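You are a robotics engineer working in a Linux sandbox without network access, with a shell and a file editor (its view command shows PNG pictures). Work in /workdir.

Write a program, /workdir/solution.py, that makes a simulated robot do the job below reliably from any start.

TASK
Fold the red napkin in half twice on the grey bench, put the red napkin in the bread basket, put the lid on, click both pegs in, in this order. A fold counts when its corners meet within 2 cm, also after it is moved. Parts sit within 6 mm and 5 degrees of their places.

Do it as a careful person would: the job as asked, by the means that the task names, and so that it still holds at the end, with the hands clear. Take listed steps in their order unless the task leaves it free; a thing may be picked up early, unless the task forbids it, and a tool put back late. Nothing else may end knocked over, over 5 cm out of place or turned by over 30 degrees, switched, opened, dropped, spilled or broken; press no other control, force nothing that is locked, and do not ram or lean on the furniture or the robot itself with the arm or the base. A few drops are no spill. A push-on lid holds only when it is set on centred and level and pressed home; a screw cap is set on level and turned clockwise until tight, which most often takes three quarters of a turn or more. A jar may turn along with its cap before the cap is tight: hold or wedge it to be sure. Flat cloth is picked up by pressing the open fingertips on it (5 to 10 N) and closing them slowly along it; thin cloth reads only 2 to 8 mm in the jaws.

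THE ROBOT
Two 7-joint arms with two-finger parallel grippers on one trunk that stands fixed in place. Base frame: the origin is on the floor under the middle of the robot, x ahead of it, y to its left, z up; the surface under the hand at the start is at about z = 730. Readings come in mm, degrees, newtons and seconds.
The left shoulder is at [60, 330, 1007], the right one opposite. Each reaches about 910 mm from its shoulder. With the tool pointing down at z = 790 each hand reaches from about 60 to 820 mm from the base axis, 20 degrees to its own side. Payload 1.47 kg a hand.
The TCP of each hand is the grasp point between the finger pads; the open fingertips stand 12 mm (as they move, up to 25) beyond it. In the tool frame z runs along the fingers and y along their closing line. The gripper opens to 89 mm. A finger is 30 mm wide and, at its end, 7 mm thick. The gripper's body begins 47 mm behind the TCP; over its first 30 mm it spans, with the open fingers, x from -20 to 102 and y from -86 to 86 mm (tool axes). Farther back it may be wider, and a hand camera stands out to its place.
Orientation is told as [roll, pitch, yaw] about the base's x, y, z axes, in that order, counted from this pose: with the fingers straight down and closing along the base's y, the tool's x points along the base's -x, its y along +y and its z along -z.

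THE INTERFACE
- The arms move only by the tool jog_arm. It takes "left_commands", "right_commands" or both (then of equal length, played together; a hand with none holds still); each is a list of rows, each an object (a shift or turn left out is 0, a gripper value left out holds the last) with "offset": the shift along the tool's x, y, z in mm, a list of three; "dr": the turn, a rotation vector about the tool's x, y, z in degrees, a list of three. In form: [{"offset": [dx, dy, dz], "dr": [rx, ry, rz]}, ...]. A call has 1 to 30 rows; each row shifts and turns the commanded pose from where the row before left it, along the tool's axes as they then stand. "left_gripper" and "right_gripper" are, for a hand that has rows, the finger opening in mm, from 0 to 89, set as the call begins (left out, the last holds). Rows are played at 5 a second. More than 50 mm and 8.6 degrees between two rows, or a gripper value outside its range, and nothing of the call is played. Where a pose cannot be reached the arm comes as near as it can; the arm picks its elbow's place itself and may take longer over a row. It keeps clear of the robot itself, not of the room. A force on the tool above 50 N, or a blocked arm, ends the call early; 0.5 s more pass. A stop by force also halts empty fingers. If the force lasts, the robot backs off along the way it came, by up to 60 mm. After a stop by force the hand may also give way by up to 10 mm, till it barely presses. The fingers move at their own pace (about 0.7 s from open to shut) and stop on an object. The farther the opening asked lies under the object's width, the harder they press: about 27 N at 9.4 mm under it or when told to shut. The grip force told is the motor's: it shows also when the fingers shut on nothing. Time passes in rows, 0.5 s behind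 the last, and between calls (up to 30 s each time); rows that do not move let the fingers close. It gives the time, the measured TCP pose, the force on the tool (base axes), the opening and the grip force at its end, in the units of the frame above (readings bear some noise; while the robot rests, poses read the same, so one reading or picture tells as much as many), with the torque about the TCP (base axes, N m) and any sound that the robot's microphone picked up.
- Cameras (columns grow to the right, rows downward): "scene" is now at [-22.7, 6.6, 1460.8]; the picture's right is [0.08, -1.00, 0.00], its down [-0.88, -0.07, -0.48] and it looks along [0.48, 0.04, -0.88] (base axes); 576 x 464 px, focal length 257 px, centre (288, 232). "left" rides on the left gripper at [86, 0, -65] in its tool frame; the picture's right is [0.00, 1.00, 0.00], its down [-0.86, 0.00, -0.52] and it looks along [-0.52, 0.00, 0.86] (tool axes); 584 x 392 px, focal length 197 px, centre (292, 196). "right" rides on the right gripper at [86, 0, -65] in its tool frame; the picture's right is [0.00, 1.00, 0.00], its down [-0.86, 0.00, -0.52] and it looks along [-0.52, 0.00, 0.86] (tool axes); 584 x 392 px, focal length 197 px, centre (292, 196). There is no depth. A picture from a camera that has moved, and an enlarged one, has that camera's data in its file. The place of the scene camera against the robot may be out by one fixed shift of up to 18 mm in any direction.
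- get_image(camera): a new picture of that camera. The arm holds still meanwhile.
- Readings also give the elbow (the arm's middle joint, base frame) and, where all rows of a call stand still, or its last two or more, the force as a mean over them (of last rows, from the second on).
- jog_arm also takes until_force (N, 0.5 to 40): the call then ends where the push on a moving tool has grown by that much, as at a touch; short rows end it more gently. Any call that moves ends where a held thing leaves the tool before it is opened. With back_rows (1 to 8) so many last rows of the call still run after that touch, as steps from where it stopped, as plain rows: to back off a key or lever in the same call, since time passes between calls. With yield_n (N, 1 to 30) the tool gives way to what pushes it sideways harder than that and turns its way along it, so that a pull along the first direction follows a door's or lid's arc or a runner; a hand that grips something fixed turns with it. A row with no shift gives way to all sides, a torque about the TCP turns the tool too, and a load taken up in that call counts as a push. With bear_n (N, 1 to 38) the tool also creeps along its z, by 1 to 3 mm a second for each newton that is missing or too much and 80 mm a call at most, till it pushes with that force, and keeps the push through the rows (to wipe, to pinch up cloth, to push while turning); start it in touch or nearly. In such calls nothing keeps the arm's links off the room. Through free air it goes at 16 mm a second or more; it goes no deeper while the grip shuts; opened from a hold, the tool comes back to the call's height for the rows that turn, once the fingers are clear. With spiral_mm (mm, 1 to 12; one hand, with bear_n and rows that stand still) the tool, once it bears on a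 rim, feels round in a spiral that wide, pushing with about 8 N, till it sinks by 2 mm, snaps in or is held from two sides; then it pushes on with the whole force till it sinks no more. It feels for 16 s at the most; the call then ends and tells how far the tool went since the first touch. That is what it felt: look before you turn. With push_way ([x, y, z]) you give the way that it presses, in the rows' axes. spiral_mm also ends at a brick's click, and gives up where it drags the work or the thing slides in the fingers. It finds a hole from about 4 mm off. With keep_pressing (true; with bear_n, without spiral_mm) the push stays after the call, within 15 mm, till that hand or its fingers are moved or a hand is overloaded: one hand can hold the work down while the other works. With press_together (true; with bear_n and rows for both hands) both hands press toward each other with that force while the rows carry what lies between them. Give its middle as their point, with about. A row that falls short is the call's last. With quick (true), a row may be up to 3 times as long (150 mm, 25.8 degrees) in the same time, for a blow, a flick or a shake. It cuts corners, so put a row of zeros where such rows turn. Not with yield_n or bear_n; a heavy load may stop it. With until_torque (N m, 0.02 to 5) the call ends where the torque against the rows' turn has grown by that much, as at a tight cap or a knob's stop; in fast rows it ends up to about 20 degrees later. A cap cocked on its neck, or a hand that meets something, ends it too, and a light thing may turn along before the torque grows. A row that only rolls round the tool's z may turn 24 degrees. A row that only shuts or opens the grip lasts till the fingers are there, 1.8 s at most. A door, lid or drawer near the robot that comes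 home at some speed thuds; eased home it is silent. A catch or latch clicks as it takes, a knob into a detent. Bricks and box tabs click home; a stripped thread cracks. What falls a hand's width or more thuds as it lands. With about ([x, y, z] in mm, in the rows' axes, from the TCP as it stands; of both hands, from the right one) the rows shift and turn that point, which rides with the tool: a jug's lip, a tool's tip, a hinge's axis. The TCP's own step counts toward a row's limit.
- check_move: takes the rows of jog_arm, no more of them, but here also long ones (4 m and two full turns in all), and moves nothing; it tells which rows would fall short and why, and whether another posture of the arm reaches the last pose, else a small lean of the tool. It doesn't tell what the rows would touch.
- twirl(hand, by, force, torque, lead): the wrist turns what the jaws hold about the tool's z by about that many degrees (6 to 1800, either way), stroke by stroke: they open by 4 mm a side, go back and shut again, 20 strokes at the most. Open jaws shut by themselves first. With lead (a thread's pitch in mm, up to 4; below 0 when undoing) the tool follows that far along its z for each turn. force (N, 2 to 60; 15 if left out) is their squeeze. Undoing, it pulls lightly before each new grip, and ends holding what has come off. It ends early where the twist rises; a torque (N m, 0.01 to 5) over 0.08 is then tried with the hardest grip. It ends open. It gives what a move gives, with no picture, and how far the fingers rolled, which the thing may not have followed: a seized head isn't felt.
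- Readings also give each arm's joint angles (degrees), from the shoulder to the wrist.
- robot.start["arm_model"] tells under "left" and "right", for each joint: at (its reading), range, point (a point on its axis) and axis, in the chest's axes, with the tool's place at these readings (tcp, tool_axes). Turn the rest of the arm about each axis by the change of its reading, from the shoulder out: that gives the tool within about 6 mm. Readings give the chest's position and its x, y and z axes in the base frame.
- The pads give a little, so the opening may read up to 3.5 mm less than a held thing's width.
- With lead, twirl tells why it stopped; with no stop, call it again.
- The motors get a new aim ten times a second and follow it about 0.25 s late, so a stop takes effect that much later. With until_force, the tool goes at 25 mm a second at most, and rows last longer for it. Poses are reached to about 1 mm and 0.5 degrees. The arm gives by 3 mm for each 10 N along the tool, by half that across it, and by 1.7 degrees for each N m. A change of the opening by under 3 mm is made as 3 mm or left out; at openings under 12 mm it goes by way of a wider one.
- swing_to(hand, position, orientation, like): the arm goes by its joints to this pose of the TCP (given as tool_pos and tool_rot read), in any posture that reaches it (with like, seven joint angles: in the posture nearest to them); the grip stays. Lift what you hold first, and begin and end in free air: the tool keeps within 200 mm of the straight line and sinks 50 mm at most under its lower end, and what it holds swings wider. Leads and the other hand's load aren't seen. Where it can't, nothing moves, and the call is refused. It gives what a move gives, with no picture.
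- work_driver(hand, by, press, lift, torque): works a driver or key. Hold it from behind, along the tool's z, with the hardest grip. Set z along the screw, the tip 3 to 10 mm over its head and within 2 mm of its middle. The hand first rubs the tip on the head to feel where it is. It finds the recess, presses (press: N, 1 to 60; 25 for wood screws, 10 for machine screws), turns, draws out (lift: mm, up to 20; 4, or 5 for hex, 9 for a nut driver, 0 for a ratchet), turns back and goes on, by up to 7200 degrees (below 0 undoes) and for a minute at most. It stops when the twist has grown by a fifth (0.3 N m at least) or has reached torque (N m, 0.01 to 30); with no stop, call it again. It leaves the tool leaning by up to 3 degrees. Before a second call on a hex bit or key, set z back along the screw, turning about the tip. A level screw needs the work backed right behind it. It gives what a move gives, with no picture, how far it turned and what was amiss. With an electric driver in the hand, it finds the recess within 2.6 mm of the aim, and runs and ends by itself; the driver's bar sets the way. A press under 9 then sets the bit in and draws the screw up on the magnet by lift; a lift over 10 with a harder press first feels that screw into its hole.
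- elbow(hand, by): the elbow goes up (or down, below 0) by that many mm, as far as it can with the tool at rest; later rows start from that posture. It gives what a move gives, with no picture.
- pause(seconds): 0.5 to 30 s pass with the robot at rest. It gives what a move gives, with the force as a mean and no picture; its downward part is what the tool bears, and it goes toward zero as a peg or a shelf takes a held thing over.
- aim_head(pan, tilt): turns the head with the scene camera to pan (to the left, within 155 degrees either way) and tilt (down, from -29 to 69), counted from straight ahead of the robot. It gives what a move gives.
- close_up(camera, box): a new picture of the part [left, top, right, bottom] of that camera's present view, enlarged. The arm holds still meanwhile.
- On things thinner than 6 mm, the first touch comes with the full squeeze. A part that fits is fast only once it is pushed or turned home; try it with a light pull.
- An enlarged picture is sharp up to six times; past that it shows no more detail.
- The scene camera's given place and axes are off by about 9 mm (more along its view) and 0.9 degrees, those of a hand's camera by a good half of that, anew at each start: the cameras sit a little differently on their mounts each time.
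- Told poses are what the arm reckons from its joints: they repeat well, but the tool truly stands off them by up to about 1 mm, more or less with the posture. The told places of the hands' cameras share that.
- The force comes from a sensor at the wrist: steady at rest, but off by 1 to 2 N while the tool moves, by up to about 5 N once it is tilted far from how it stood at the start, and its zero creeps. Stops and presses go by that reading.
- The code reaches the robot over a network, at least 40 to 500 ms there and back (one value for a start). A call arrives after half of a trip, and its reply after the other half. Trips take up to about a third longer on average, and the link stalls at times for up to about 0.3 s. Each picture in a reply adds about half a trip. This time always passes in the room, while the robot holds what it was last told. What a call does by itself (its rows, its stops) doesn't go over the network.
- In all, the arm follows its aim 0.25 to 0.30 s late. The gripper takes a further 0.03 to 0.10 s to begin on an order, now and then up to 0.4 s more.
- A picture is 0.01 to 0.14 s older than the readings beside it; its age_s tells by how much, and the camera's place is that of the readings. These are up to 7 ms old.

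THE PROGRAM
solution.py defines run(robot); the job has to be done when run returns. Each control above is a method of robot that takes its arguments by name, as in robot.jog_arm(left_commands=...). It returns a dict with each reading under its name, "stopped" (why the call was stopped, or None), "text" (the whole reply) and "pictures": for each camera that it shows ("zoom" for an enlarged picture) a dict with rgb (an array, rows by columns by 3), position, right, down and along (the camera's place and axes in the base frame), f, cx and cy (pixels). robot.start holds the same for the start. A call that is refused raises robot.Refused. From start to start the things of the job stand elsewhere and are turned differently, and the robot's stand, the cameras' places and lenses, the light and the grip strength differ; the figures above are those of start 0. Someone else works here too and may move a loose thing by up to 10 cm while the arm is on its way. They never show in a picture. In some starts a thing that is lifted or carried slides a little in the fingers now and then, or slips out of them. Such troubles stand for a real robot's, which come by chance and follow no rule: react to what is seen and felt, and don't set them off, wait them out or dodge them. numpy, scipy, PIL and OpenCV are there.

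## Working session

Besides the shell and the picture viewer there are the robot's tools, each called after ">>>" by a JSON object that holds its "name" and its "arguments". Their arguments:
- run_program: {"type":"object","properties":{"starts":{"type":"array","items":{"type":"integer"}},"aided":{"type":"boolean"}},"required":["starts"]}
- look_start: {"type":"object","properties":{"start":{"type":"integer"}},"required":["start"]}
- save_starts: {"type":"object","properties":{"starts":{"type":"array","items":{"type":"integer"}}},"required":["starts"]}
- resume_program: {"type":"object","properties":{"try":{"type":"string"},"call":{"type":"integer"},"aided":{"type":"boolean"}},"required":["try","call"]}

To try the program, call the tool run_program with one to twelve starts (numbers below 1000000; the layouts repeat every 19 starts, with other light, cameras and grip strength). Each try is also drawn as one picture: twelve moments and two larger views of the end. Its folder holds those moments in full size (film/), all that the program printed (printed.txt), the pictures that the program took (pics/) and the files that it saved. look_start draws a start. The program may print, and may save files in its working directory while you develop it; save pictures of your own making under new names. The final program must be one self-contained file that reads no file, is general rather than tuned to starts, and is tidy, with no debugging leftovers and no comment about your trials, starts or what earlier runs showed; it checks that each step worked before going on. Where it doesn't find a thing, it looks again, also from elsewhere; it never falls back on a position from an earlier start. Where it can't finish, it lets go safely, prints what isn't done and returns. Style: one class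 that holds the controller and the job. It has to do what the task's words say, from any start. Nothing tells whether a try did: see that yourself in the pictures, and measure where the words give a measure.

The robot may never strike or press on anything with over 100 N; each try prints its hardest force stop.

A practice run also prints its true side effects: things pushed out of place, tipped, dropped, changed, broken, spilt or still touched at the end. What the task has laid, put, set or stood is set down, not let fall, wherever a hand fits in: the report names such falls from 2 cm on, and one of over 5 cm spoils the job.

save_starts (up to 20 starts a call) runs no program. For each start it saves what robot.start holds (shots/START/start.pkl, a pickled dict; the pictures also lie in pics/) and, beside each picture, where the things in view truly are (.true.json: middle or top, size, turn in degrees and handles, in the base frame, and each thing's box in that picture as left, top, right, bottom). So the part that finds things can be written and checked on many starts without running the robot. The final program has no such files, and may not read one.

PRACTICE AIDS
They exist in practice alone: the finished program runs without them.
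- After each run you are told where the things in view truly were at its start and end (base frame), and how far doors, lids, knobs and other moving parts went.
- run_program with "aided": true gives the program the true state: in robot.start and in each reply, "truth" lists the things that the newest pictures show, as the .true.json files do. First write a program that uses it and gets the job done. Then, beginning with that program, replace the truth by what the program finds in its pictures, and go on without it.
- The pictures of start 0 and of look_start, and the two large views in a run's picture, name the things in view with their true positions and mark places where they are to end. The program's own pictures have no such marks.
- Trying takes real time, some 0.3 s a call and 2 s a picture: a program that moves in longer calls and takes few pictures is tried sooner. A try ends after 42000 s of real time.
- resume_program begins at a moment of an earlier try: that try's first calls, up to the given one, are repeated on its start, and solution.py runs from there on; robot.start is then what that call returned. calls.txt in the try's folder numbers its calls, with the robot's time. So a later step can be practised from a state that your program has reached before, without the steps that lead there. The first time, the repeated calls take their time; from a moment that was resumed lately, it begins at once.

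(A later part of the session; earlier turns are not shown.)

View /workdir/view/a.png

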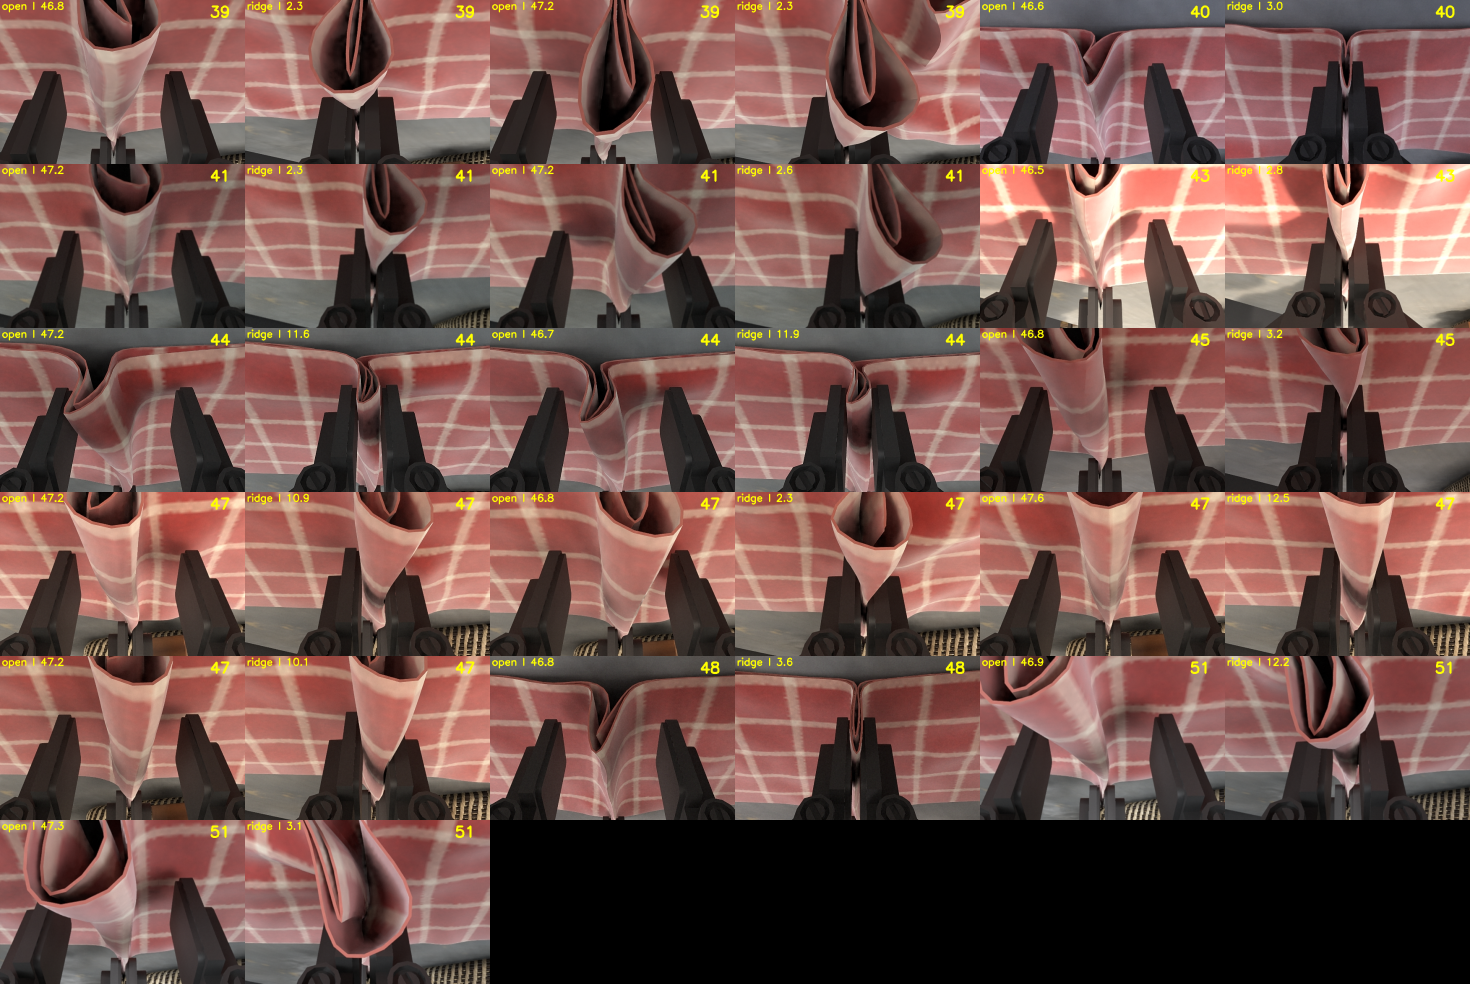

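View /workdir/view/b.png

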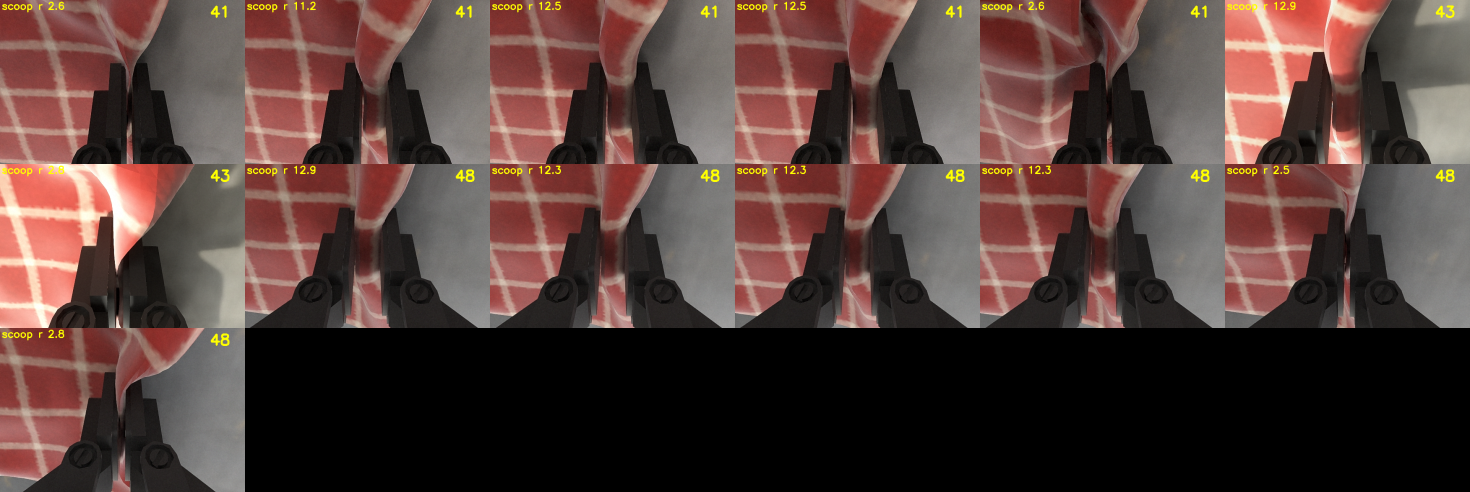

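```bash
cd /workdir; cp -r src src_v8; wc -l src/*.py; cat src/a_geometry.py src/a_hand.py
```

```text
   219 src/a_geometry.py
    79 src/a_hand.py
   137 src/b_things.py
   215 src/c_cloth.py
   342 src/d_control.py
   279 src/e_rigid.py
   435 src/f_cloth.py
   136 src/g_job.py
  1842 total
"""Fold the napkin twice, lay it in the bread basket, put the lid on and click both pegs in."""
from types import SimpleNamespace

import cv2
import numpy as np
from scipy import ndimage, spatial
from scipy.optimize import least_squares
from scipy.spatial.transform import Rotation

# The robot (mm). Hand poses are those of the tip of the closed fingers.
HANDS = ('left', 'right')
SIDE = {'left': 1, 'right': -1}
SHOULDER = {'left': np.array([60., 330, 1007]), 'right': np.array([60., -330, 1007])}
TIP = 25.
ARM_REACH, ARM_SPAN, WRIST_BACK, WRIST_ASIDE = 634., 405., 272., 76.
TOOL_DOWN = np.diag([-1., 1, -1])
CAMERA_PLACE = np.array([86.4, 0, -89.7])
CAMERA_AXES = np.array([[0, -.8562, -.5166], [1, 0, 0], [0, -.5166, .8562]])
CAMERA_TILT = 31.1
PAD_HALF, PAD_SHORT = 15., 13.
BEND = .45
FREE_ROWS = 0.15
UP = np.array([0., 0, 1])

# The bench and the things on it (mm).
BENCH_Z, BENCH_DEPTH, BENCH_HALF = 730., 600., 640.
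SILL_OUT, SILL_LOW = 32., 905.
HOLE_OUT, BASKET_HOLE, LID_HOLE, BASKET_INNER = 145., 4.5, 6.7, 110.
BLOCK_TOP, TAB_TOP, KNOB_MIDDLE, RACK_TOP = 34., 5., 44., 25.
PEG_RADIUS, PEG_LENGTH, PEG_TOP = 10.5, 46., 66.5
KNOB_GRIP, PIN_GRIP, HEAD_GRIP = 34., 19., 14.
NAPKIN, CHECK, STRIPE = 340., 34., 6.
FIRST_FOLD, RIDGE, DRAW, RIDGE_GAP, SCOOP, STACK = 60., 47., 50., 128., 33., 2.3


# ---------------------------------------------------------------- geometry

def vec(*parts):
    return np.array(parts, float)


def norm(v):
    return float(np.linalg.norm(v))


def unit(v):
    return np.asarray(v, float) / max(norm(v), 1e-9)


def at(p, height=0.):
    """The point that lies so high over the bench at p."""
    return vec(p[0], p[1], BENCH_Z + height)


def heading(degrees):
    return vec(np.cos(np.radians(degrees)), np.sin(np.radians(degrees)), 0)


def bearing(v):
    return float(np.degrees(np.arctan2(v[1], v[0])))


def across(v):
    return vec(-v[1], v[0], 0)


def wrap(degrees, period=360.):
    return (degrees + period / 2) % period - period / 2


def spin(degrees):
    """The matrix of a rotation vector given in degrees."""
    return Rotation.from_rotvec(np.radians(degrees)).as_matrix()


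def tool_axes(yaw, lean=(0, 0, 0)):
    """Tool axes for a yaw and a lean; the lean is the way, in degrees, that the fingers point."""
    return spin(-across(lean)) @ spin(UP * yaw) @ TOOL_DOWN


def yaw_and_lean(axes):
    z = axes[:, 2]
    lean = unit(vec(z[0], z[1], 0)) * np.degrees(np.arccos(np.clip(-z[2], -1, 1)))
    return bearing(-(spin(across(lean)) @ axes)[:, 0]), lean


def tip_rise(opening):
    """How far the fingertips draw back as the jaws open."""
    return 55 * (1 - np.sqrt(1 - (max(opening / 2 - 8.5, 0) / 55) ** 2))


# ---------------------------------------------------------------- pictures

def make_view(picture, mount=None):
    """A picture with its camera, corrected by the mount error (shift and turn, camera axes)."""
    axes = np.column_stack([picture[k] for k in ('right', 'down', 'along')]).astype(float)
    place = np.array(picture['position'], float)
    if mount is not None:
        place, axes = place + axes @ mount[:3], axes @ spin(mount[3:])
    return SimpleNamespace(rgb=np.asarray(picture['rgb']), place=place, axes=axes, f=picture['f'],
                           centre=vec(picture['cx'], picture['cy']))


def project(view, points):
    d = (np.asarray(points, float) - view.place) @ view.axes
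    return view.centre + view.f * d[..., :2] / np.maximum(d[..., 2:], 1e-6)


def lift_to(view, point, height):
    """Where the sight line through a point meets the level so high over the bench."""
    ray = np.asarray(point, float) - view.place
    return view.place + ray * (BENCH_Z + height - view.place[2]) / ray[..., 2:]


def meeting_point(views, points):
    """Where the sight lines of some views, each through its point, come nearest to each other."""
    rays = [unit(point - view.place) for view, point in zip(views, points)]
    planes = [np.eye(3) - np.outer(ray, ray) for ray in rays]
    return np.linalg.solve(sum(planes), sum(plane @ view.place for plane, view in zip(planes, views)))


def make_grid(centre, half, step):
    """A map of the bench: rows run along x, columns along y."""
    half = np.broadcast_to(half, 2)
    x, y = (centre[k] + np.arange(-half[k], half[k] + step / 2, step) for k in (0, 1))
    return SimpleNamespace(origin=vec(x[0], y[0]), step=step, shape=(len(x), len(y)),
                           xy=np.stack(np.meshgrid(x, y, indexing='ij'), -1))


def cells(grid, points):
    """Row and column of points on a map."""
    return (np.asarray(points, float)[..., :2] - grid.origin) / grid.step


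def sample(grid, image, points, order=1):
    return ndimage.map_coordinates(image, np.moveaxis(cells(grid, points), -1, 0), order=order, mode='nearest')


def top_view(view, grid, height=0.):
    """The picture laid on a level, and the part of that map that it shows clear of the fingers."""
    z = np.broadcast_to(BENCH_Z + np.asarray(height, float), grid.shape)
    uv = project(view, np.dstack([grid.xy, z]))
    rows, columns = view.rgb.shape[:2]
    seen = ((uv[..., 0] > 1) & (uv[..., 0] < columns - 1) & (uv[..., 1] > 1)
            & (uv[..., 1] < min(rows - 1, view.centre[1] + FREE_ROWS * view.f)))
    uv = np.clip(uv - .5, -9, 9999).astype(np.float32)
    return cv2.remap(view.rgb, uv[..., 0], uv[..., 1], cv2.INTER_LINEAR).astype(np.float32), seen


def disc(radius):
    size = 2 * max(int(round(radius)), 1) + 1
    return cv2.getStructuringElement(cv2.MORPH_ELLIPSE, (size, size))


def morph(mask, operation, radius):
    return cv2.morphologyEx(mask.astype(np.uint8), operation, disc(radius)) > 0


def blobs(mask):
    """The connected parts of a mask, largest first."""
    labels, count = ndimage.label(mask)
    sizes = np.bincount(labels.ravel())[1:]
    return [labels == k + 1 for k in np.argsort(-sizes)[:min(count, 25)]]


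def pad_edges(opening):
    """The far edge and the end of each finger pad, with a point on the pad (camera axes)."""
    edges = []
    for y in (-opening / 2, opening / 2):
        middle = (0, y, -PAD_SHORT - 20)
        edges.append([(-PAD_HALF, y, -PAD_SHORT - 5), (-PAD_HALF, y, -PAD_SHORT - 36), middle])
        edges.append([(4 - PAD_HALF, y, -PAD_SHORT), (PAD_HALF - 4, y, -PAD_SHORT), middle])
    return (np.array(edges) - CAMERA_PLACE) @ CAMERA_AXES


def trace_edge(grey, start, end, inside):
    """Points of the straight outline of a dark pad that runs near the line from start to end."""
    normal = across(unit(end - start))[:2]
    normal *= -np.sign(normal @ (inside - start))
    along, offsets = np.linspace(0, 1, 41), np.arange(-60, 60.1, .5)
    points = start + along[:, None, None] * (end - start) + offsets[None, :, None] * normal
    profile = ndimage.map_coordinates(grey, [points[..., 1] - .5, points[..., 0] - .5], order=1, mode='nearest')
    slope = np.gradient(profile, axis=1)
    plain = np.roll(ndimage.maximum_filter1d(abs(slope), 24, axis=1), 22, axis=1) < 1.5
    votes = np.clip(slope / (profile + 12), 0, .03) * plain
    best, track = -1, None
    for slant in range(-20, 21):
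        shifts = np.round((along - .5) * slant).astype(int)
        score = ndimage.gaussian_filter(np.mean([np.roll(v, -s) for v, s in zip(votes, shifts)], 0), 1.)[16:-16]
        if score.max() > best:
            best, track = score.max(), 16 + score.argmax() + shifts
    found = []
    for row, guess in enumerate(track):
        k = guess - 4 + slope[row, guess - 4:guess + 5].argmax()
        before, peak, after = slope[row, k - 1:k + 2]
        if peak > max(.5, before, after):
            found.append(points[row, k] + normal * .25 * (before - after) / (before - 2 * peak + after))
    return np.reshape(found, (-1, 2))


def fit_mount(view, opening):
    """The error of a hand camera's mount from the open fingers in its picture, and the fit's miss in pixels."""
    def pixels(points, mount):
        d = (points - mount[:3]) @ spin(mount[3:])
        return view.centre + view.f * d[..., :2] / d[..., 2:]

    def misses(mount):
        lines = pixels(edges, mount)
        parts = [(found - a) @ across(unit(b - a))[:2] for (a, b, _), found in zip(lines, traced)]
        return np.concatenate(parts + [mount[:3] * .07, mount[3:] * .7])

    edges = pad_edges(opening)
    grey = ndimage.gaussian_filter(view.rgb.mean(2), 1.)
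    mount = np.zeros(6)
    for _ in range(3):
        traced = [trace_edge(grey, *line) for line in pixels(edges, mount)]
        traced = [found if len(found) >= 20 else found[:0] for found in traced]
        mount = least_squares(misses, mount, loss='soft_l1', f_scale=.3).x
    return mount, float(np.percentile(abs(misses(mount)[:-6]), 70)) if all(map(len, traced)) else np.inf


# ---------------------------------------------------------------- the hand's shape and reach

def make_pose(tip, yaw, lean=(0, 0, 0)):
    return SimpleNamespace(tip=vec(*tip), yaw=float(yaw), lean=vec(*lean), axes=tool_axes(yaw, lean))


def shifted(pose, shift):
    return make_pose(pose.tip + shift, pose.yaw, pose.lean)


def between(a, b, share):
    return make_pose(a.tip + share * (b.tip - a.tip), a.yaw + share * (b.yaw - a.yaw), a.lean + share * (b.lean - a.lean))


def outward(hand, point):
    return unit(at(point) - at(SHOULDER[hand]))


def hand_for(point):
    return 'left' if point[1] > -70 else 'right'


def wrist_yaw(hand, point, yaw):
    """The same yaw, counted the way that the wrist can roll to it, and its distance from mid range."""
    middle = bearing(outward(hand, point)) + 180
    return middle + wrap(yaw - middle), abs(wrap(yaw - middle))


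def overreach(hand, pose):
    """How far beyond the arm's reach a pose lies (below 0: within)."""
    z, arm = pose.axes[:, 2], pose.tip - SHOULDER[hand]
    return norm(arm - WRIST_BACK * z - WRIST_ASIDE * unit(arm - z * (arm @ z))) - ARM_REACH


def cramp(hand, pose):
    """By how much a pose lies too near to the shoulder (below 0: not)."""
    return -overreach(hand, pose) - ARM_SPAN


def lean_apart(gap):
    """By how many degrees two hands lean away from each other when their tips are so near."""
    return float(np.clip(.25 * (185 - gap), 0, 20))


def fingertips(pose, opening):
    """The corners of both fingertips."""
    corners = [(x, side * y, -tip_rise(opening)) for x in (-PAD_HALF, PAD_HALF) for side in (-1, 1)
               for y in (opening / 2, opening / 2 + 7)]
    return pose.tip + np.array(corners) @ pose.axes.T


def skimming(pose, opening, gap):
    """The pose raised till its lowest fingertip is so far over the level of its tip."""
    return shifted(pose, UP * (gap + pose.tip[2] - fingertips(pose, opening)[:, 2].min()))


def hull(pose, opening):
    """Points on the outside of a hand; the first eight are the fingertips."""
    links = [(x, side * (52 + .39 * opening) * share, z) for x in (-12, 12) for side in (-1, 1)
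             for z, share in ((-45, .66), (-70, 1))]
    palm = [(x, y, z) for x in (-24, 34) for y in (-50, 50) for z in range(-72, -180, -25)]
    camera = [(x, y, z) for x, z in ((85, -88), (111, -110), (98, -126)) for y in (-16, 16)]
    box = [(-56, y, z) for y in (-19, 19) for z in (-105, -126, -147)]
    wrist = [(*((56 if z == -190 else 40) * heading(a)[:2]), z) for a in range(0, 360, 45) for z in range(-190, -330, -22)]
    return np.vstack([fingertips(pose, opening), pose.tip + np.array(links + palm + camera + box + wrist) @ pose.axes.T])


def box_distance(points, centre, yaw, half, rounding=0.):
    """The distance of points from a box that lies on the bench (below 0: inside)."""
    d = (np.asarray(points, float)[..., :2] - centre[:2]) @ np.column_stack([heading(yaw), heading(yaw + 90)])[:2]
    q = abs(d) - vec(*half) + rounding
    return np.linalg.norm(np.maximum(q, 0), axis=-1) + np.minimum(q.max(-1), 0) - rounding


def weave_distance(points, thing):
    return np.minimum(box_distance(points, thing.centre, thing.yaw, (thing.half, thing.half), 35),
                      box_distance(points, thing.centre, thing.yaw, (HOLE_OUT + 14, 17)))
```

```bash
cd /workdir; cat src/f_cloth.py
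```

```text
    # ------------------------------------------------------------ room for the napkin

    def plan_zone(self):
        """Choose where the napkin is spread, between the basket and the lid, and the way in which it enters the basket."""
        xy, near = self.bench_grid(4.).xy.reshape(-1, 2), self.wall - BENCH_DEPTH
        right = xy[weave_distance(xy, self.basket) < 0, 1].max()
        left = xy[weave_distance(xy, self.lid) < 0, 1].min()
        x, y = max(near + 185, 370 + near / 2), max(right + 195, min(0, left - 230))
        if self.rack and self.rack.centre[1] - 46 < y + 195:
            y = max(self.rack.centre[1] - 241, (right + self.rack.centre[1] - 46) / 2)
        self.zone = at((x, y))
        entries = [heading(self.basket.yaw + turn) for turn in (0, 90, 180, 270)]
        approach = lambda entry: np.array([self.basket.centre - u * entry + v * across(entry)
                                           for u in range(190, 370, 15) for v in range(-90, 91, 15)])
        self.entry = min(entries, key=lambda entry: norm(approach(entry).mean(0) - self.zone) + self.off_bench(approach(entry)))
        self.lane = np.vstack([xy[(abs(xy[:, 1] - y) < 205) & (xy[:, 0] < x + 270)][::7], approach(self.entry)[:, :2]])

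    def off_bench(self, points):
        """By how much points come too near to the bench's edge or to the wall."""
        return max(0, self.wall - BENCH_DEPTH + 15 - points[:, 0].min(), points[:, 0].max() - self.wall + 15)

    def view_napkin(self):
        """Map the napkin from above, wherever it lies."""
        centre = at(self.heap.mean(0)) if len(self.heap) else self.zone
        for _ in range(3):
            hand = hand_for(centre)
            other = HANDS[hand == 'left']
            self.travel({hand: self.viewpoint(hand, centre, 480), other: self.rest_pose(other)}, settle=2)
            view, grid = self.picture(hand, centre, 245), make_grid(centre, (290, 250), 1.2)
            napkin = map_napkin(view, grid)
            if napkin and napkin.whole:
                self.heap = grid.xy[napkin.mask][::40]
                self.note_pegs(view, grid)
                self.check_weaves(view, napkin)
                return napkin
            points = find_napkin(self.picture(hand), self.bench_grid())
            if not len(points):
                break
            centre = at((points.min(0) + points.max(0)) / 2)
        raise RuntimeError('the napkin is not seen')

    def clear_zone(self, napkin):
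        """Move one thing that is in the napkin's way, if there is any. Gives whether there was."""
        if weave_distance(self.lane, self.lid).min() < 0:
            spot = self.free_spot(['left'], 168, lambda xy: np.linalg.norm(xy - self.lid.centre[:2], axis=1), [self.lid], 135, 170)
            if spot is not None:
                self.measure_lid('left')
                self.carry_lid('left', spot)
                return True
        room = lambda peg, points: np.linalg.norm(points - peg.centre[:2], axis=1).min()
        pegs = [peg for peg in self.pegs if room(peg, self.lane) < 35 or room(peg, self.heap) < 50]
        if not pegs:
            return False
        peg = max(pegs, key=lambda peg: room(peg, self.heap))
        if room(peg, self.heap) < 32:
            self.uncover(napkin, peg)
            return True
        hand = 'left' if norm((peg.centre - SHOULDER['left'])[:2]) < 690 or peg.centre[1] > 0 else 'right'
        peg = self.examine(hand, peg)
        if not peg.whole:
            self.lay_peg(hand, peg)
            return True
        spot = self.free_spot([hand], 48, lambda xy: np.linalg.norm(xy - peg.centre[:2], axis=1), [peg], 80, 150)
        if spot is None:
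            raise RuntimeError('there is no room for a peg')
        self.move_peg(hand, peg, spot)
        return True

    def uncover(self, napkin, peg):
        """Lift the napkin off a peg that it touches."""
        away = unit(napkin.centre - at(peg.centre))
        inner = self.heap[np.linalg.norm(self.heap - peg.centre[:2], axis=1) > 55]
        place = at(inner[np.argmin(np.linalg.norm(inner - (peg.centre + 45 * away)[:2], axis=1))])
        hand = 'left' if place[1] > -20 else 'right'
        pose = min((self.cloth_pose(hand, place, bearing(away) + turn) for turn in (0, 180)), key=lambda pose: self.strain(hand, pose, 50))
        self.make_room(hand, place)
        self.pinch({hand: pose}, 50, 8)
        pull = 95 * away
        pull[0] = max(pull[0], min(0, self.wall - BENCH_DEPTH + 150 - place[0]))
        self.go({hand: [shifted(pose, UP * height + share * pull) for height, share in ((60, .25), (60, .9), (25, 1))]}, step=25.)
        self.let_go(hand, 60, 90.)

    # ------------------------------------------------------------ holding cloth

    def cloth_pose(self, hand, place, yaw, leans=(), uneven=1.):
        """A pose with both fingertips about level that leans at least as far as each of leans says."""
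        pose = self.aim(hand, place, yaw, 50, uneven)
        lean = pose.lean
        for least in leans:
            lean = lean + max(0, norm(least) - lean @ unit(least)) * unit(least)
        return make_pose(place, pose.yaw, lean)

    def press(self, poses, opening, force):
        """Set the fingertips on the napkin and bear on it."""
        low = {hand: skimming(pose, opening, 2) for hand, pose in poses.items()}
        self.travel({hand: shifted(pose, UP * 22) for hand, pose in low.items()}, grip=opening, height=95.)
        self.move(low, step=6., until_force=force)
        for _ in range(5):
            self.hold(poses, 2, bear_n=force)
            if all(self.force(hand)[2] > force / 2 for hand in poses):
                break

    def pinch(self, poses, opening, force):
        """Press the open fingertips on the napkin and close them along it."""
        self.press(poses, opening, force)
        if self.hold(poses, 1, grip=0, bear_n=force, limit=True):
            self.hold(poses, 1, grip=0, bear_n=force)
        self.taken.update(poses)
        self.move({hand: shifted(self.pose(hand), UP * 12) for hand in poses})
        if not all(.6 < self.opening(hand) < 17 for hand in poses):
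            raise RuntimeError('the napkin was not caught')

    def pair_poses(self, centre, height, gap, askew, turn=0., pitch=0., uneven=40.):
        """Both hands side by side about centre, facing along turn, the fingers pitched that way.

        They close across the line between them, cameras outside, but for the turn that askew gives for each.
        """
        ways = {hand: -SIDE[hand] * heading(turn + 90) for hand in HANDS}
        return {hand: self.cloth_pose(hand, at(centre - way * gap / 2, height), bearing(way) + askew[hand],
                                      [lean_apart(gap) * way, pitch * heading(turn)], uneven) for hand, way in ways.items()}

    def both(self, stations, **options):
        """Take both hands through pairs of poses."""
        self.go({hand: [station[hand] for station in stations] for hand in HANDS}, within=25., **options)

    # ------------------------------------------------------------ spreading the napkin

    def pair_grips(self, holds, inset):
        """Ways for both hands to take two holds, so far inside the edge, with their costs."""
        places = [hold.place if hold.inward is None else hold.place + (10 + inset) * hold.corner * hold.way + inset * hold.inward
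                  for hold in holds]
        line = places[0] - places[1]
        turn, gap = wrap(bearing(line) - 90), norm(line)
        if abs(turn) > 105 or min(place[0] for place in places) < self.wall - BENCH_DEPTH + 15:
            return
        for flipped in [()] + [('left',), ('right',)] * (gap > 225) + [HANDS] * (gap > 290):
            cost, poses, turned = .2 * max(0, abs(turn) - 55) + 3 * len(flipped), {}, {}
            for hand, hold, place in zip(HANDS, holds, places):
                turned[hand] = -SIDE[hand] * 180 * (hand in flipped)
                square, middle = 180 + SIDE[hand] * 90 + turn, bearing(outward(hand, place)) + 180
                bent, most = wrap(bearing(hold.way) - square), np.clip(gap - 110, 15, 65)
                yaw = np.clip(square + np.clip(bent, -most, most) + turned[hand], middle - 160, middle + 160)
                poses[hand] = self.cloth_pose(hand, place, yaw, [lean_apart(gap) * heading(yaw - turned[hand])])
                cost += .5 * abs(square + bent + turned[hand] - yaw) + self.strain(hand, shifted(poses[hand], UP * 3), 50)
                cost += 3 * max(0, abs(square - turn + turned[hand] - 180 + SIDE[hand] * 30) - 160)
            left, right = (hull(poses[hand], 50) @ unit(line) for hand in HANDS)
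            cost += 5 * max(0, 10 - left.min() + right.max())
            spare = sum(10 + inset if hold.corner else 17 for hold in holds)
            yield cost, SimpleNamespace(poses=poses, askew=turned, reach=NAPKIN - 4 - spare, edge=holds[0].inward is not None)

    def choose_holds(self, napkin, inset, side):
        """The best grip to lift the napkin with, if any, and the way along x to lay it with the same face down.

        Holds toward side are preferred, and an edge that led the last time is passed over. Chance helps after many passes.
        """
        choices, pairs = [], [(merit + .5 * ((a.place + b.place) / 2 - napkin.centre) @ side, (a, b)) for merit, (a, b) in find_holds(napkin)]
        for merit, holds in sorted(pairs, key=lambda pair: -pair[0])[:25]:
            merit += 20 * (self.passes > 4) * self.chance.random()
            for a, b in (holds, holds[::-1]):
                way = 1 if (napkin.centre - a.place) @ across(a.place - b.place) > 0 else -1
                again = way == self.way and unit(a.place - b.place)[1] > .8
                choices += [(merit - cost - 25 * again, grip, way) for cost, grip in self.pair_grips((a, b), inset)]
        return max(choices, key=lambda choice: choice[0])[1:] if choices else (None, 0)

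    def spread(self, napkin, side=(0, 0, 0), top_only=False, flip=False):
        """Lift the napkin with both hands, draw it taut and lay it out with a long drag.

        A pinch astride the edge takes all layers there; one that is set inside it takes only the top layer.
        """
        inset = 24 if top_only else 10
        grip, way = self.choose_holds(napkin, inset, side)
        self.passes += 1
        if grip is None:
            return self.fetch_napkin(napkin)
        gap = norm(grip.poses['left'].tip - grip.poses['right'].tip)
        pair = lambda x, height, gap: self.pair_poses(vec(x, self.zone[1], 0), height, gap, grip.askew)
        length, far = NAPKIN - 10 + 35 * (gap < 230), min(790, self.wall - 110)
        near = self.wall - BENCH_DEPTH + (20 + inset if grip.edge and gap > 270 else 150)
        way = 1 if far - near < NAPKIN - 30 else -way if flip else way
        end = max(self.zone[0] + (190 if grip.edge else 150) * way, near)
        start, top = np.clip(end - way * (length + 70), 270, far), length + 20
        self.pinch(grip.poses, 50, 8)
        lifted = pair(start, top, gap)
        stations = [{hand: self.hover(hand, self.pose(hand), 50, 0) for hand in HANDS}]
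        for share in (.25, .5, .75):
            poses = {hand: between(stations[0][hand], lifted[hand], share) for hand in HANDS}
            apart = poses['left'].tip - poses['right'].tip
            poses = {hand: shifted(pose, SIDE[hand] * (gap * unit(apart) - apart) / 2) for hand, pose in poses.items()}
            back = max((self.hover(hand, pose, 0, 0).tip - pose.tip for hand, pose in poses.items()), key=norm)
            stations.append({hand: self.hover(hand, shifted(pose, back), 0, 0) for hand, pose in poses.items()})
        self.heap, self.way = self.zone[None, :2], way
        self.both(stations + [lifted], step=35.)
        if gap < grip.reach - 8 and all(self.opening(hand) > .6 for hand in HANDS):
            self.move(pair(start, top, grip.reach + 6), step=10., until_force=3.5)
            gap = min(norm(self.pose('left').tip - self.pose('right').tip) - 3, grip.reach)
        else:
            self.hold(HANDS, 4)
        path = (start + way * 50, top - 35), (start + way * (top - 60), 45), (end, 14)
        self.both([pair(x, height, gap) for x, height in path], step=35.)
        self.hold(HANDS, 1, grip=60)
        self.both([pair(end + way * 10, 70, gap)])
        self.last = 'spread'

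    def smooth(self, napkin, way):
        """Press on one edge of the napkin and draw it that way along x, which rolls out what lies folded under it."""
        inner = napkin.grid.xy[morph(napkin.mask, cv2.MORPH_ERODE, 14 / napkin.grid.step)]
        ends = {hand: inner[np.argmax(inner @ vec(way, SIDE[hand] * .5))] for hand in HANDS}
        line = ends['left'] - ends['right']
        places = {hand: inner[np.argmin(np.linalg.norm(inner - ends[hand] + SIDE[hand] * .12 * line - vec(5 * way, 0), axis=1))] for hand in HANDS}
        line, middle = at(places['left']) - at(places['right']), at(places['left'] + places['right']) * vec(.5, .5, 1)
        goal = middle + vec(100 * way, np.clip(self.zone[1] - napkin.centre[1], -20, 20), 0)
        goal[0] = np.clip(goal[0], max(self.wall - BENCH_DEPTH + 20, 290), min(self.wall - 100, 830))
        pair = lambda middle, line: self.pair_poses(middle, 0, norm(line), dict.fromkeys(HANDS, 0), bearing(line) - 90)
        first, last = pair(middle, line), pair(goal, norm(line) * unit(line * vec(.4, 1, 0)))
        if line[1] < 130 or abs(line[0]) > 90 or any(self.strain(hand, poses[hand], 0) > 30 for poses in (first, last) for hand in HANDS):
            return
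        self.press(first, 0, 4)
        self.move({hand: shifted(self.pose(hand), last[hand].tip - first[hand].tip) for hand in HANDS}, step=12., bear_n=4)
        self.go({hand: self.hover(hand, self.pose(hand), 50, 0) for hand in HANDS}, within=25.)
        self.heap = self.zone[None, :2]

    def curl(self, napkin, out):
        """How high the spread napkin's corner that points along out stands, judged by a second, slanting look."""
        tip = farthest(napkin, out)
        over = tip - 210 * out
        hand = hand_for(over)
        yaw = min((bearing(out) + 90, bearing(out) - 90), key=lambda yaw: wrist_yaw(hand, over, yaw)[1])
        self.make_room(hand, over + vec(0, -SIDE[hand] * 100, 0))
        self.travel({hand: self.viewpoint(hand, over, 190, yaw, 20.)}, settle=2)
        view = self.picture(hand, tip, 80)
        slanted = map_napkin(view, make_grid(tip - 25 * out, 90, 1.2))
        if slanted is None:
            raise RuntimeError("the napkin's corner is not seen")
        slopes = [(tip - place) @ out / (place[2] - BENCH_Z) for place in (view.place, napkin.seen_from)]
        return 2 + (farthest(slanted, out) - tip) @ out / (slopes[0] - slopes[1])

    def iron(self, corner, out):
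        """Stroke a curled corner outward with the closed fingers, and press it flat."""
        hand = hand_for(corner)
        lean = self.aim(hand, corner, 180 + SIDE[hand] * 90).lean
        closing = bearing(lean if norm(lean) > 2 else out)
        yaw = min((closing + 90, closing - 90), key=lambda yaw: wrist_yaw(hand, corner, yaw)[1])
        base = make_pose(corner, wrist_yaw(hand, corner, yaw)[0], self.aim(hand, corner, yaw).lean)
        lowest = min(fingertips(base, 0) - corner, key=lambda point: point[2]) @ unit(lean) * unit(lean) * (norm(lean) > 2)
        pose = lambda along, gap: skimming(shifted(base, along * out - lowest), 0, gap + 2 * self.folds)
        self.make_room(hand, corner)
        self.travel({hand: pose(-50, 25)}, grip=0, height=90.)
        self.go({hand: pose(-50, 4)}, step=12.)
        for along in (-24, -9):
            self.go({hand: pose(along, 4)}, step=6., settle=1)
            self.move({hand: pose(along, -6)}, step=4., until_force=8)
            self.hold([hand], 5, bear_n=18)
            self.move({hand: pose(along, 4)}, settle=1)
        self.go({hand: self.hover(hand, self.pose(hand), 50, 0)}, within=25.)

    def flatten(self, napkin, outs):
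        """Iron those corners that are curled, of the ones that point along outs. Gives whether there were any."""
        curled = [out for out in outs if self.curl(napkin, out) > 6 + self.folds]
        for out in curled:
            self.iron(box_corner(napkin, out), out)
            self.last = 'iron'
        return bool(curled)

    # ------------------------------------------------------------ folding

    def crowding(self, points):
        """How badly cloth at these points would meet things or leave the bench (0: not at all)."""
        return 4 * max(15 - self.clearance(points).min(), self.off_bench(points))

    def lay_fold(self, poses, wanted, turn, askew, pitch, overhang=0.):
        """Lift the napkin by the ridge that both hands hold, and lay both halves down together.

        The fold leads, against the way turn, and the napkin's middle ends near the place wanted.
        """
        def laid(goal, along, height, share=1.):
            return self.pair_poses(goal - along * heading(turn) - overhang / 2 * heading(turn + 90), height, gap, askew, turn, pitch * share)

        def cost(goal):
            stations = laid(goal, -140, 170, .4), laid(goal, -5, 45), laid(goal, end, low), laid(goal, 95, low, .7)
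            return (.1 * norm(goal - wanted) + self.crowding(goal + swept)
                    + sum(self.strain(hand, pose, wide) for poses in stations for hand, pose in poses.items()))

        left, right = (at(poses[hand].tip) for hand in HANDS)
        gap, centre, first = norm(left - right), (left + right) / 2, wrap(bearing(left - right) - 90)
        wide, hang, end = 44 - pitch / 3.5, (NAPKIN - RIDGE) / 2, 88 - RIDGE / 2
        low = max(10, 7 + max(BENCH_Z - hull(pose, wide)[:, 2].min() for pose in laid(wanted, end, 0).values()))
        swept = np.array([u * heading(turn) + v * ((gap + overhang) / 2 + 25) * heading(turn + 90)
                          for u in range(-90, 140, 20) for v in np.linspace(-1, 1, 15)])
        goal = min((wanted + vec(x, y, 0) for x in range(-100, 61, 20) for y in range(-60, 61, 20)), key=cost)
        start = goal + 140 * heading(turn) - overhang / 2 * heading(turn + 90)
        stations = [self.pair_poses(centre + share * (start - centre), hang + 34, gap, askew, first + share * (turn - first))
                    for share in (0, .33, .67, 1)]
        self.heap = goal[None, :2]
        self.both([{hand: shifted(pose, UP * 100) for hand, pose in poses.items()}] + stations, step=25., settle=4)
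        self.hanging()
        path = (-135, hang + 14, .4), (-85, hang - 16, .7), (end - 70, 45), (end - 25, max(30, low)), (end, low)
        self.both([laid(goal, *step) for step in path], step=25.)
        self.hold(HANDS, 1, grip=wide)
        self.both([laid(goal, 95, low, .7), laid(goal, 105, 80, .3)], step=20.)

    def hanging(self):
        if min(self.opening(hand) for hand in HANDS) < .6:
            raise RuntimeError('the napkin slipped out')

    def ridge_poses(self, left, right, askew):
        """Both hands closing across the line through two places on the bench."""
        return self.pair_poses((left + right) / 2, 0, norm(left - right), askew, wrap(bearing(left - right) - 90), uneven=0.)

    def fold_once(self, middles):
        """Pinch up the middle line of the spread napkin and fold it there."""
        askew = {'left': -180, 'right': 0}
        ahead = across(middles['left'].way)
        poses = self.ridge_poses(*(middles[hand].place + 20 * middles[hand].way + 1.5 * ahead for hand in HANDS), askew)
        self.pinch(poses, RIDGE, 8)
        self.lay_fold(poses, self.zone + vec(10, 0, 0), FIRST_FOLD, askew, 0)

    def unpinch(self, height):
        """Set down the ridge that the right hand holds so high, and spread it again."""
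        self.move({'right': shifted(self.pose('right'), -UP * height)}, step=4., until_force=6)
        self.hold(['right'], 2, bear_n=10)
        self.hold(['right'], 4, grip=RIDGE, bear_n=10)

    def pinch_fold(self, pose, way):
        """Pinch both layers of the halved napkin where they are joined; a pinch that takes only one is spread again."""
        for outward_by in (0, 2, -3):
            self.pinch({'right': shifted(pose, -outward_by * way)}, RIDGE, 12)
            if self.opening('right') > 2.6:
                return
            self.unpinch(12)
        raise RuntimeError('only one layer of the napkin was caught')

    def fold_again(self, napkin):
        """Fold the halved napkin across its middle.

        A pinch takes both layers only where they are joined. So the right hand pinches the fold and draws
        it aside, which raises a ridge in both layers, and the left hand closes on that ridge farther along.
        """
        centre, way, _ = bounding_box(napkin, FIRST_FOLD)
        fold, askew = edge_middle(napkin, centre, -way) + 17 * way, dict.fromkeys(HANDS, 0)
        poses = self.ridge_poses(fold + RIDGE_GAP * way, fold, askew)
        self.make_room('right', fold)
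        self.pinch_fold(poses['right'], way)
        eased = make_pose(poses['right'].tip + UP * 15, poses['right'].yaw, poses['right'].lean - 8 * way)
        self.go({'right': [eased, shifted(eased, -DRAW * way)]}, step=10.)
        poses = {hand: shifted(pose, -DRAW * way) for hand, pose in poses.items()}
        self.travel({'left': skimming(poses['left'], 0, 40)}, grip=RIDGE, height=90.)
        for height in (10, 6):
            self.go({'left': skimming(poses['left'], 0, height)}, step=12., grip=RIDGE, settle=2)
            self.hold(['left'], 1, grip=0)
            if 2.5 < self.opening('left') < 8:
                self.taken.update(poses)
                return self.lay_fold(poses, self.zone + vec(85, 0, 0), 0, askew, 40, 170 - 17 - RIDGE_GAP - 25)
        self.let_go('left', RIDGE)
        self.unpinch(15)
        raise RuntimeError('the ridge in the napkin was missed')

    # ------------------------------------------------------------ into the basket, and out of it

    def scoop(self, pose, out):
        """Push the napkin's edge up against the inner finger, which stands still at pose.

        The hand tilts as it closes, so that the outer finger stays on the bench. A poor hold is spread again.
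        """
        def posed(width):
            tilt = np.degrees(np.arcsin(STACK / (max(width, 24) + 7)))
            return make_pose(pose.tip + max(width, 6) / 2 * out, pose.yaw, pose.lean - tilt * out)

        def slide(width, step):
            goal = posed(width)
            goal.tip[2] = self.pose('right').tip[2]
            self.move({'right': goal}, step, width, settle=1, bear_n=12)

        self.press({'right': posed(SCOOP + 6)}, SCOOP + 6, 12)
        for width in np.arange(26, SCOOP, 12)[::-1]:
            slide(width, 10.)
        slide(0, 3.)
        self.move({'right': shifted(self.pose('right'), UP * 12)}, settle=1)
        if not 2.6 < self.opening('right') < 10:
            self.move({'right': shifted(self.pose('right'), -UP * 12)}, step=4., until_force=6)
            slide(SCOOP + 6, 5.)
            raise RuntimeError('not all layers of the napkin were caught')
        self.taken['right'] = posed(0)

    def put_napkin(self, napkin):
        """Take the twice folded napkin by its last fold, which holds all layers, and draw it over a side of the basket into it."""
        centre, way, _ = bounding_box(napkin, 0)
        out, basket = -way, self.basket.centre
        self.entry = entry = heading(bearing(self.entry) + wrap(self.basket.yaw - bearing(self.entry), 90))
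        place, turn = edge_middle(napkin, centre, out) - SCOOP * out, wrap(bearing(entry) - bearing(out))
        arm = norm(place - centre)
        easiest = 180 + (bearing(outward('right', place)) + bearing(outward('right', basket)) - turn) / 2
        yaw = easiest + wrap(bearing(out) + 90 - easiest, 180)
        pick, ready = self.cloth_pose('right', place, yaw, uneven=0.), basket - (200 + arm) * entry

        def stations(path):
            return [make_pose(tip, pick.yaw + turned, self.cloth_pose('right', tip, yaw + turned, [lean * entry], 40.).lean)
                    for tip, turned, lean in path]

        def middle(share):
            return centre + 90 * share * (1 - share) * out + share ** 2 * (ready - centre)

        self.make_room('right', place)
        self.scoop(pick, out)
        self.go({'right': stations((at(middle(share) + arm * heading(bearing(out) + share * turn), 22), share * turn, 0)
                                   for share in np.linspace(0, 1, 9))}, step=22.)
        self.heap = basket[None, :2]
        path = (-185, 85, 0), (-110, 95, 0), (-40, 75, 0), (30, 50, 5), (110 - SCOOP, 25, 10), (95 - SCOOP, 10, 10)
        self.go({'right': stations((at(basket + along * entry, height), turn, lean) for along, height, lean in path)}, step=22.)
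        self.let_go('right', 40, 90.)

    def stowed_miss(self):
        """About how far the corners of the napkin in the basket lie from each other."""
        centre = at(self.basket.centre, 10)
        napkin = map_napkin(self.look('right', centre, 170, 400), make_grid(centre, 190, 1.2), 10.)
        inside = napkin and box_distance(napkin.outline, centre, self.basket.yaw, (BASKET_INNER, BASKET_INNER)).max() < 8
        return fold_miss(napkin, -self.entry, 2) if inside else np.inf

    def fetch_napkin(self, napkin):
        """Bring a napkin that lies in or on the basket back to the bench."""
        inner = napkin.grid.xy[morph(napkin.mask, cv2.MORPH_ERODE, 12 / napkin.grid.step)][::7]
        depth = box_distance(inner, self.basket.centre, self.basket.yaw, (BASKET_INNER, BASKET_INNER))
        place = at(inner[np.argmax(np.minimum(abs(depth + 10), 70) - 20 * (depth > 0) + .02 * inner[:, 1])])
        inside = weave_distance(place, self.basket) < 0
        poses = [self.cloth_pose('right', at(place, 4 * inside), self.basket.yaw + turn) for turn in (0, 90, 180, 270)]
        pose = min(poses, key=lambda pose: self.strain('right', shifted(pose, UP * 3), 50, [self.basket] * int(inside))
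                   + .1 * wrist_yaw('right', place, pose.yaw)[1])
        self.make_room('right', self.zone + vec(0, 60, 0))
        self.pinch({'right': pose}, 50, 8)
        self.taken['right'] = self.cloth_pose('right', self.zone, pose.yaw)
        stations = [self.hover('right', pose, 150, 0), self.aim('right', at(self.zone + vec(100, -40, 0), 330), pose.yaw),
                    self.aim('right', at(self.zone + vec(60, 0, 0), 200), pose.yaw), self.aim('right', at(self.zone - vec(70, 0, 0), 18), pose.yaw)]
        self.heap = self.zone[None, :2]
        self.go({'right': stations}, step=30., within=25.)
        self.let_go('right', 60, 90.)
```

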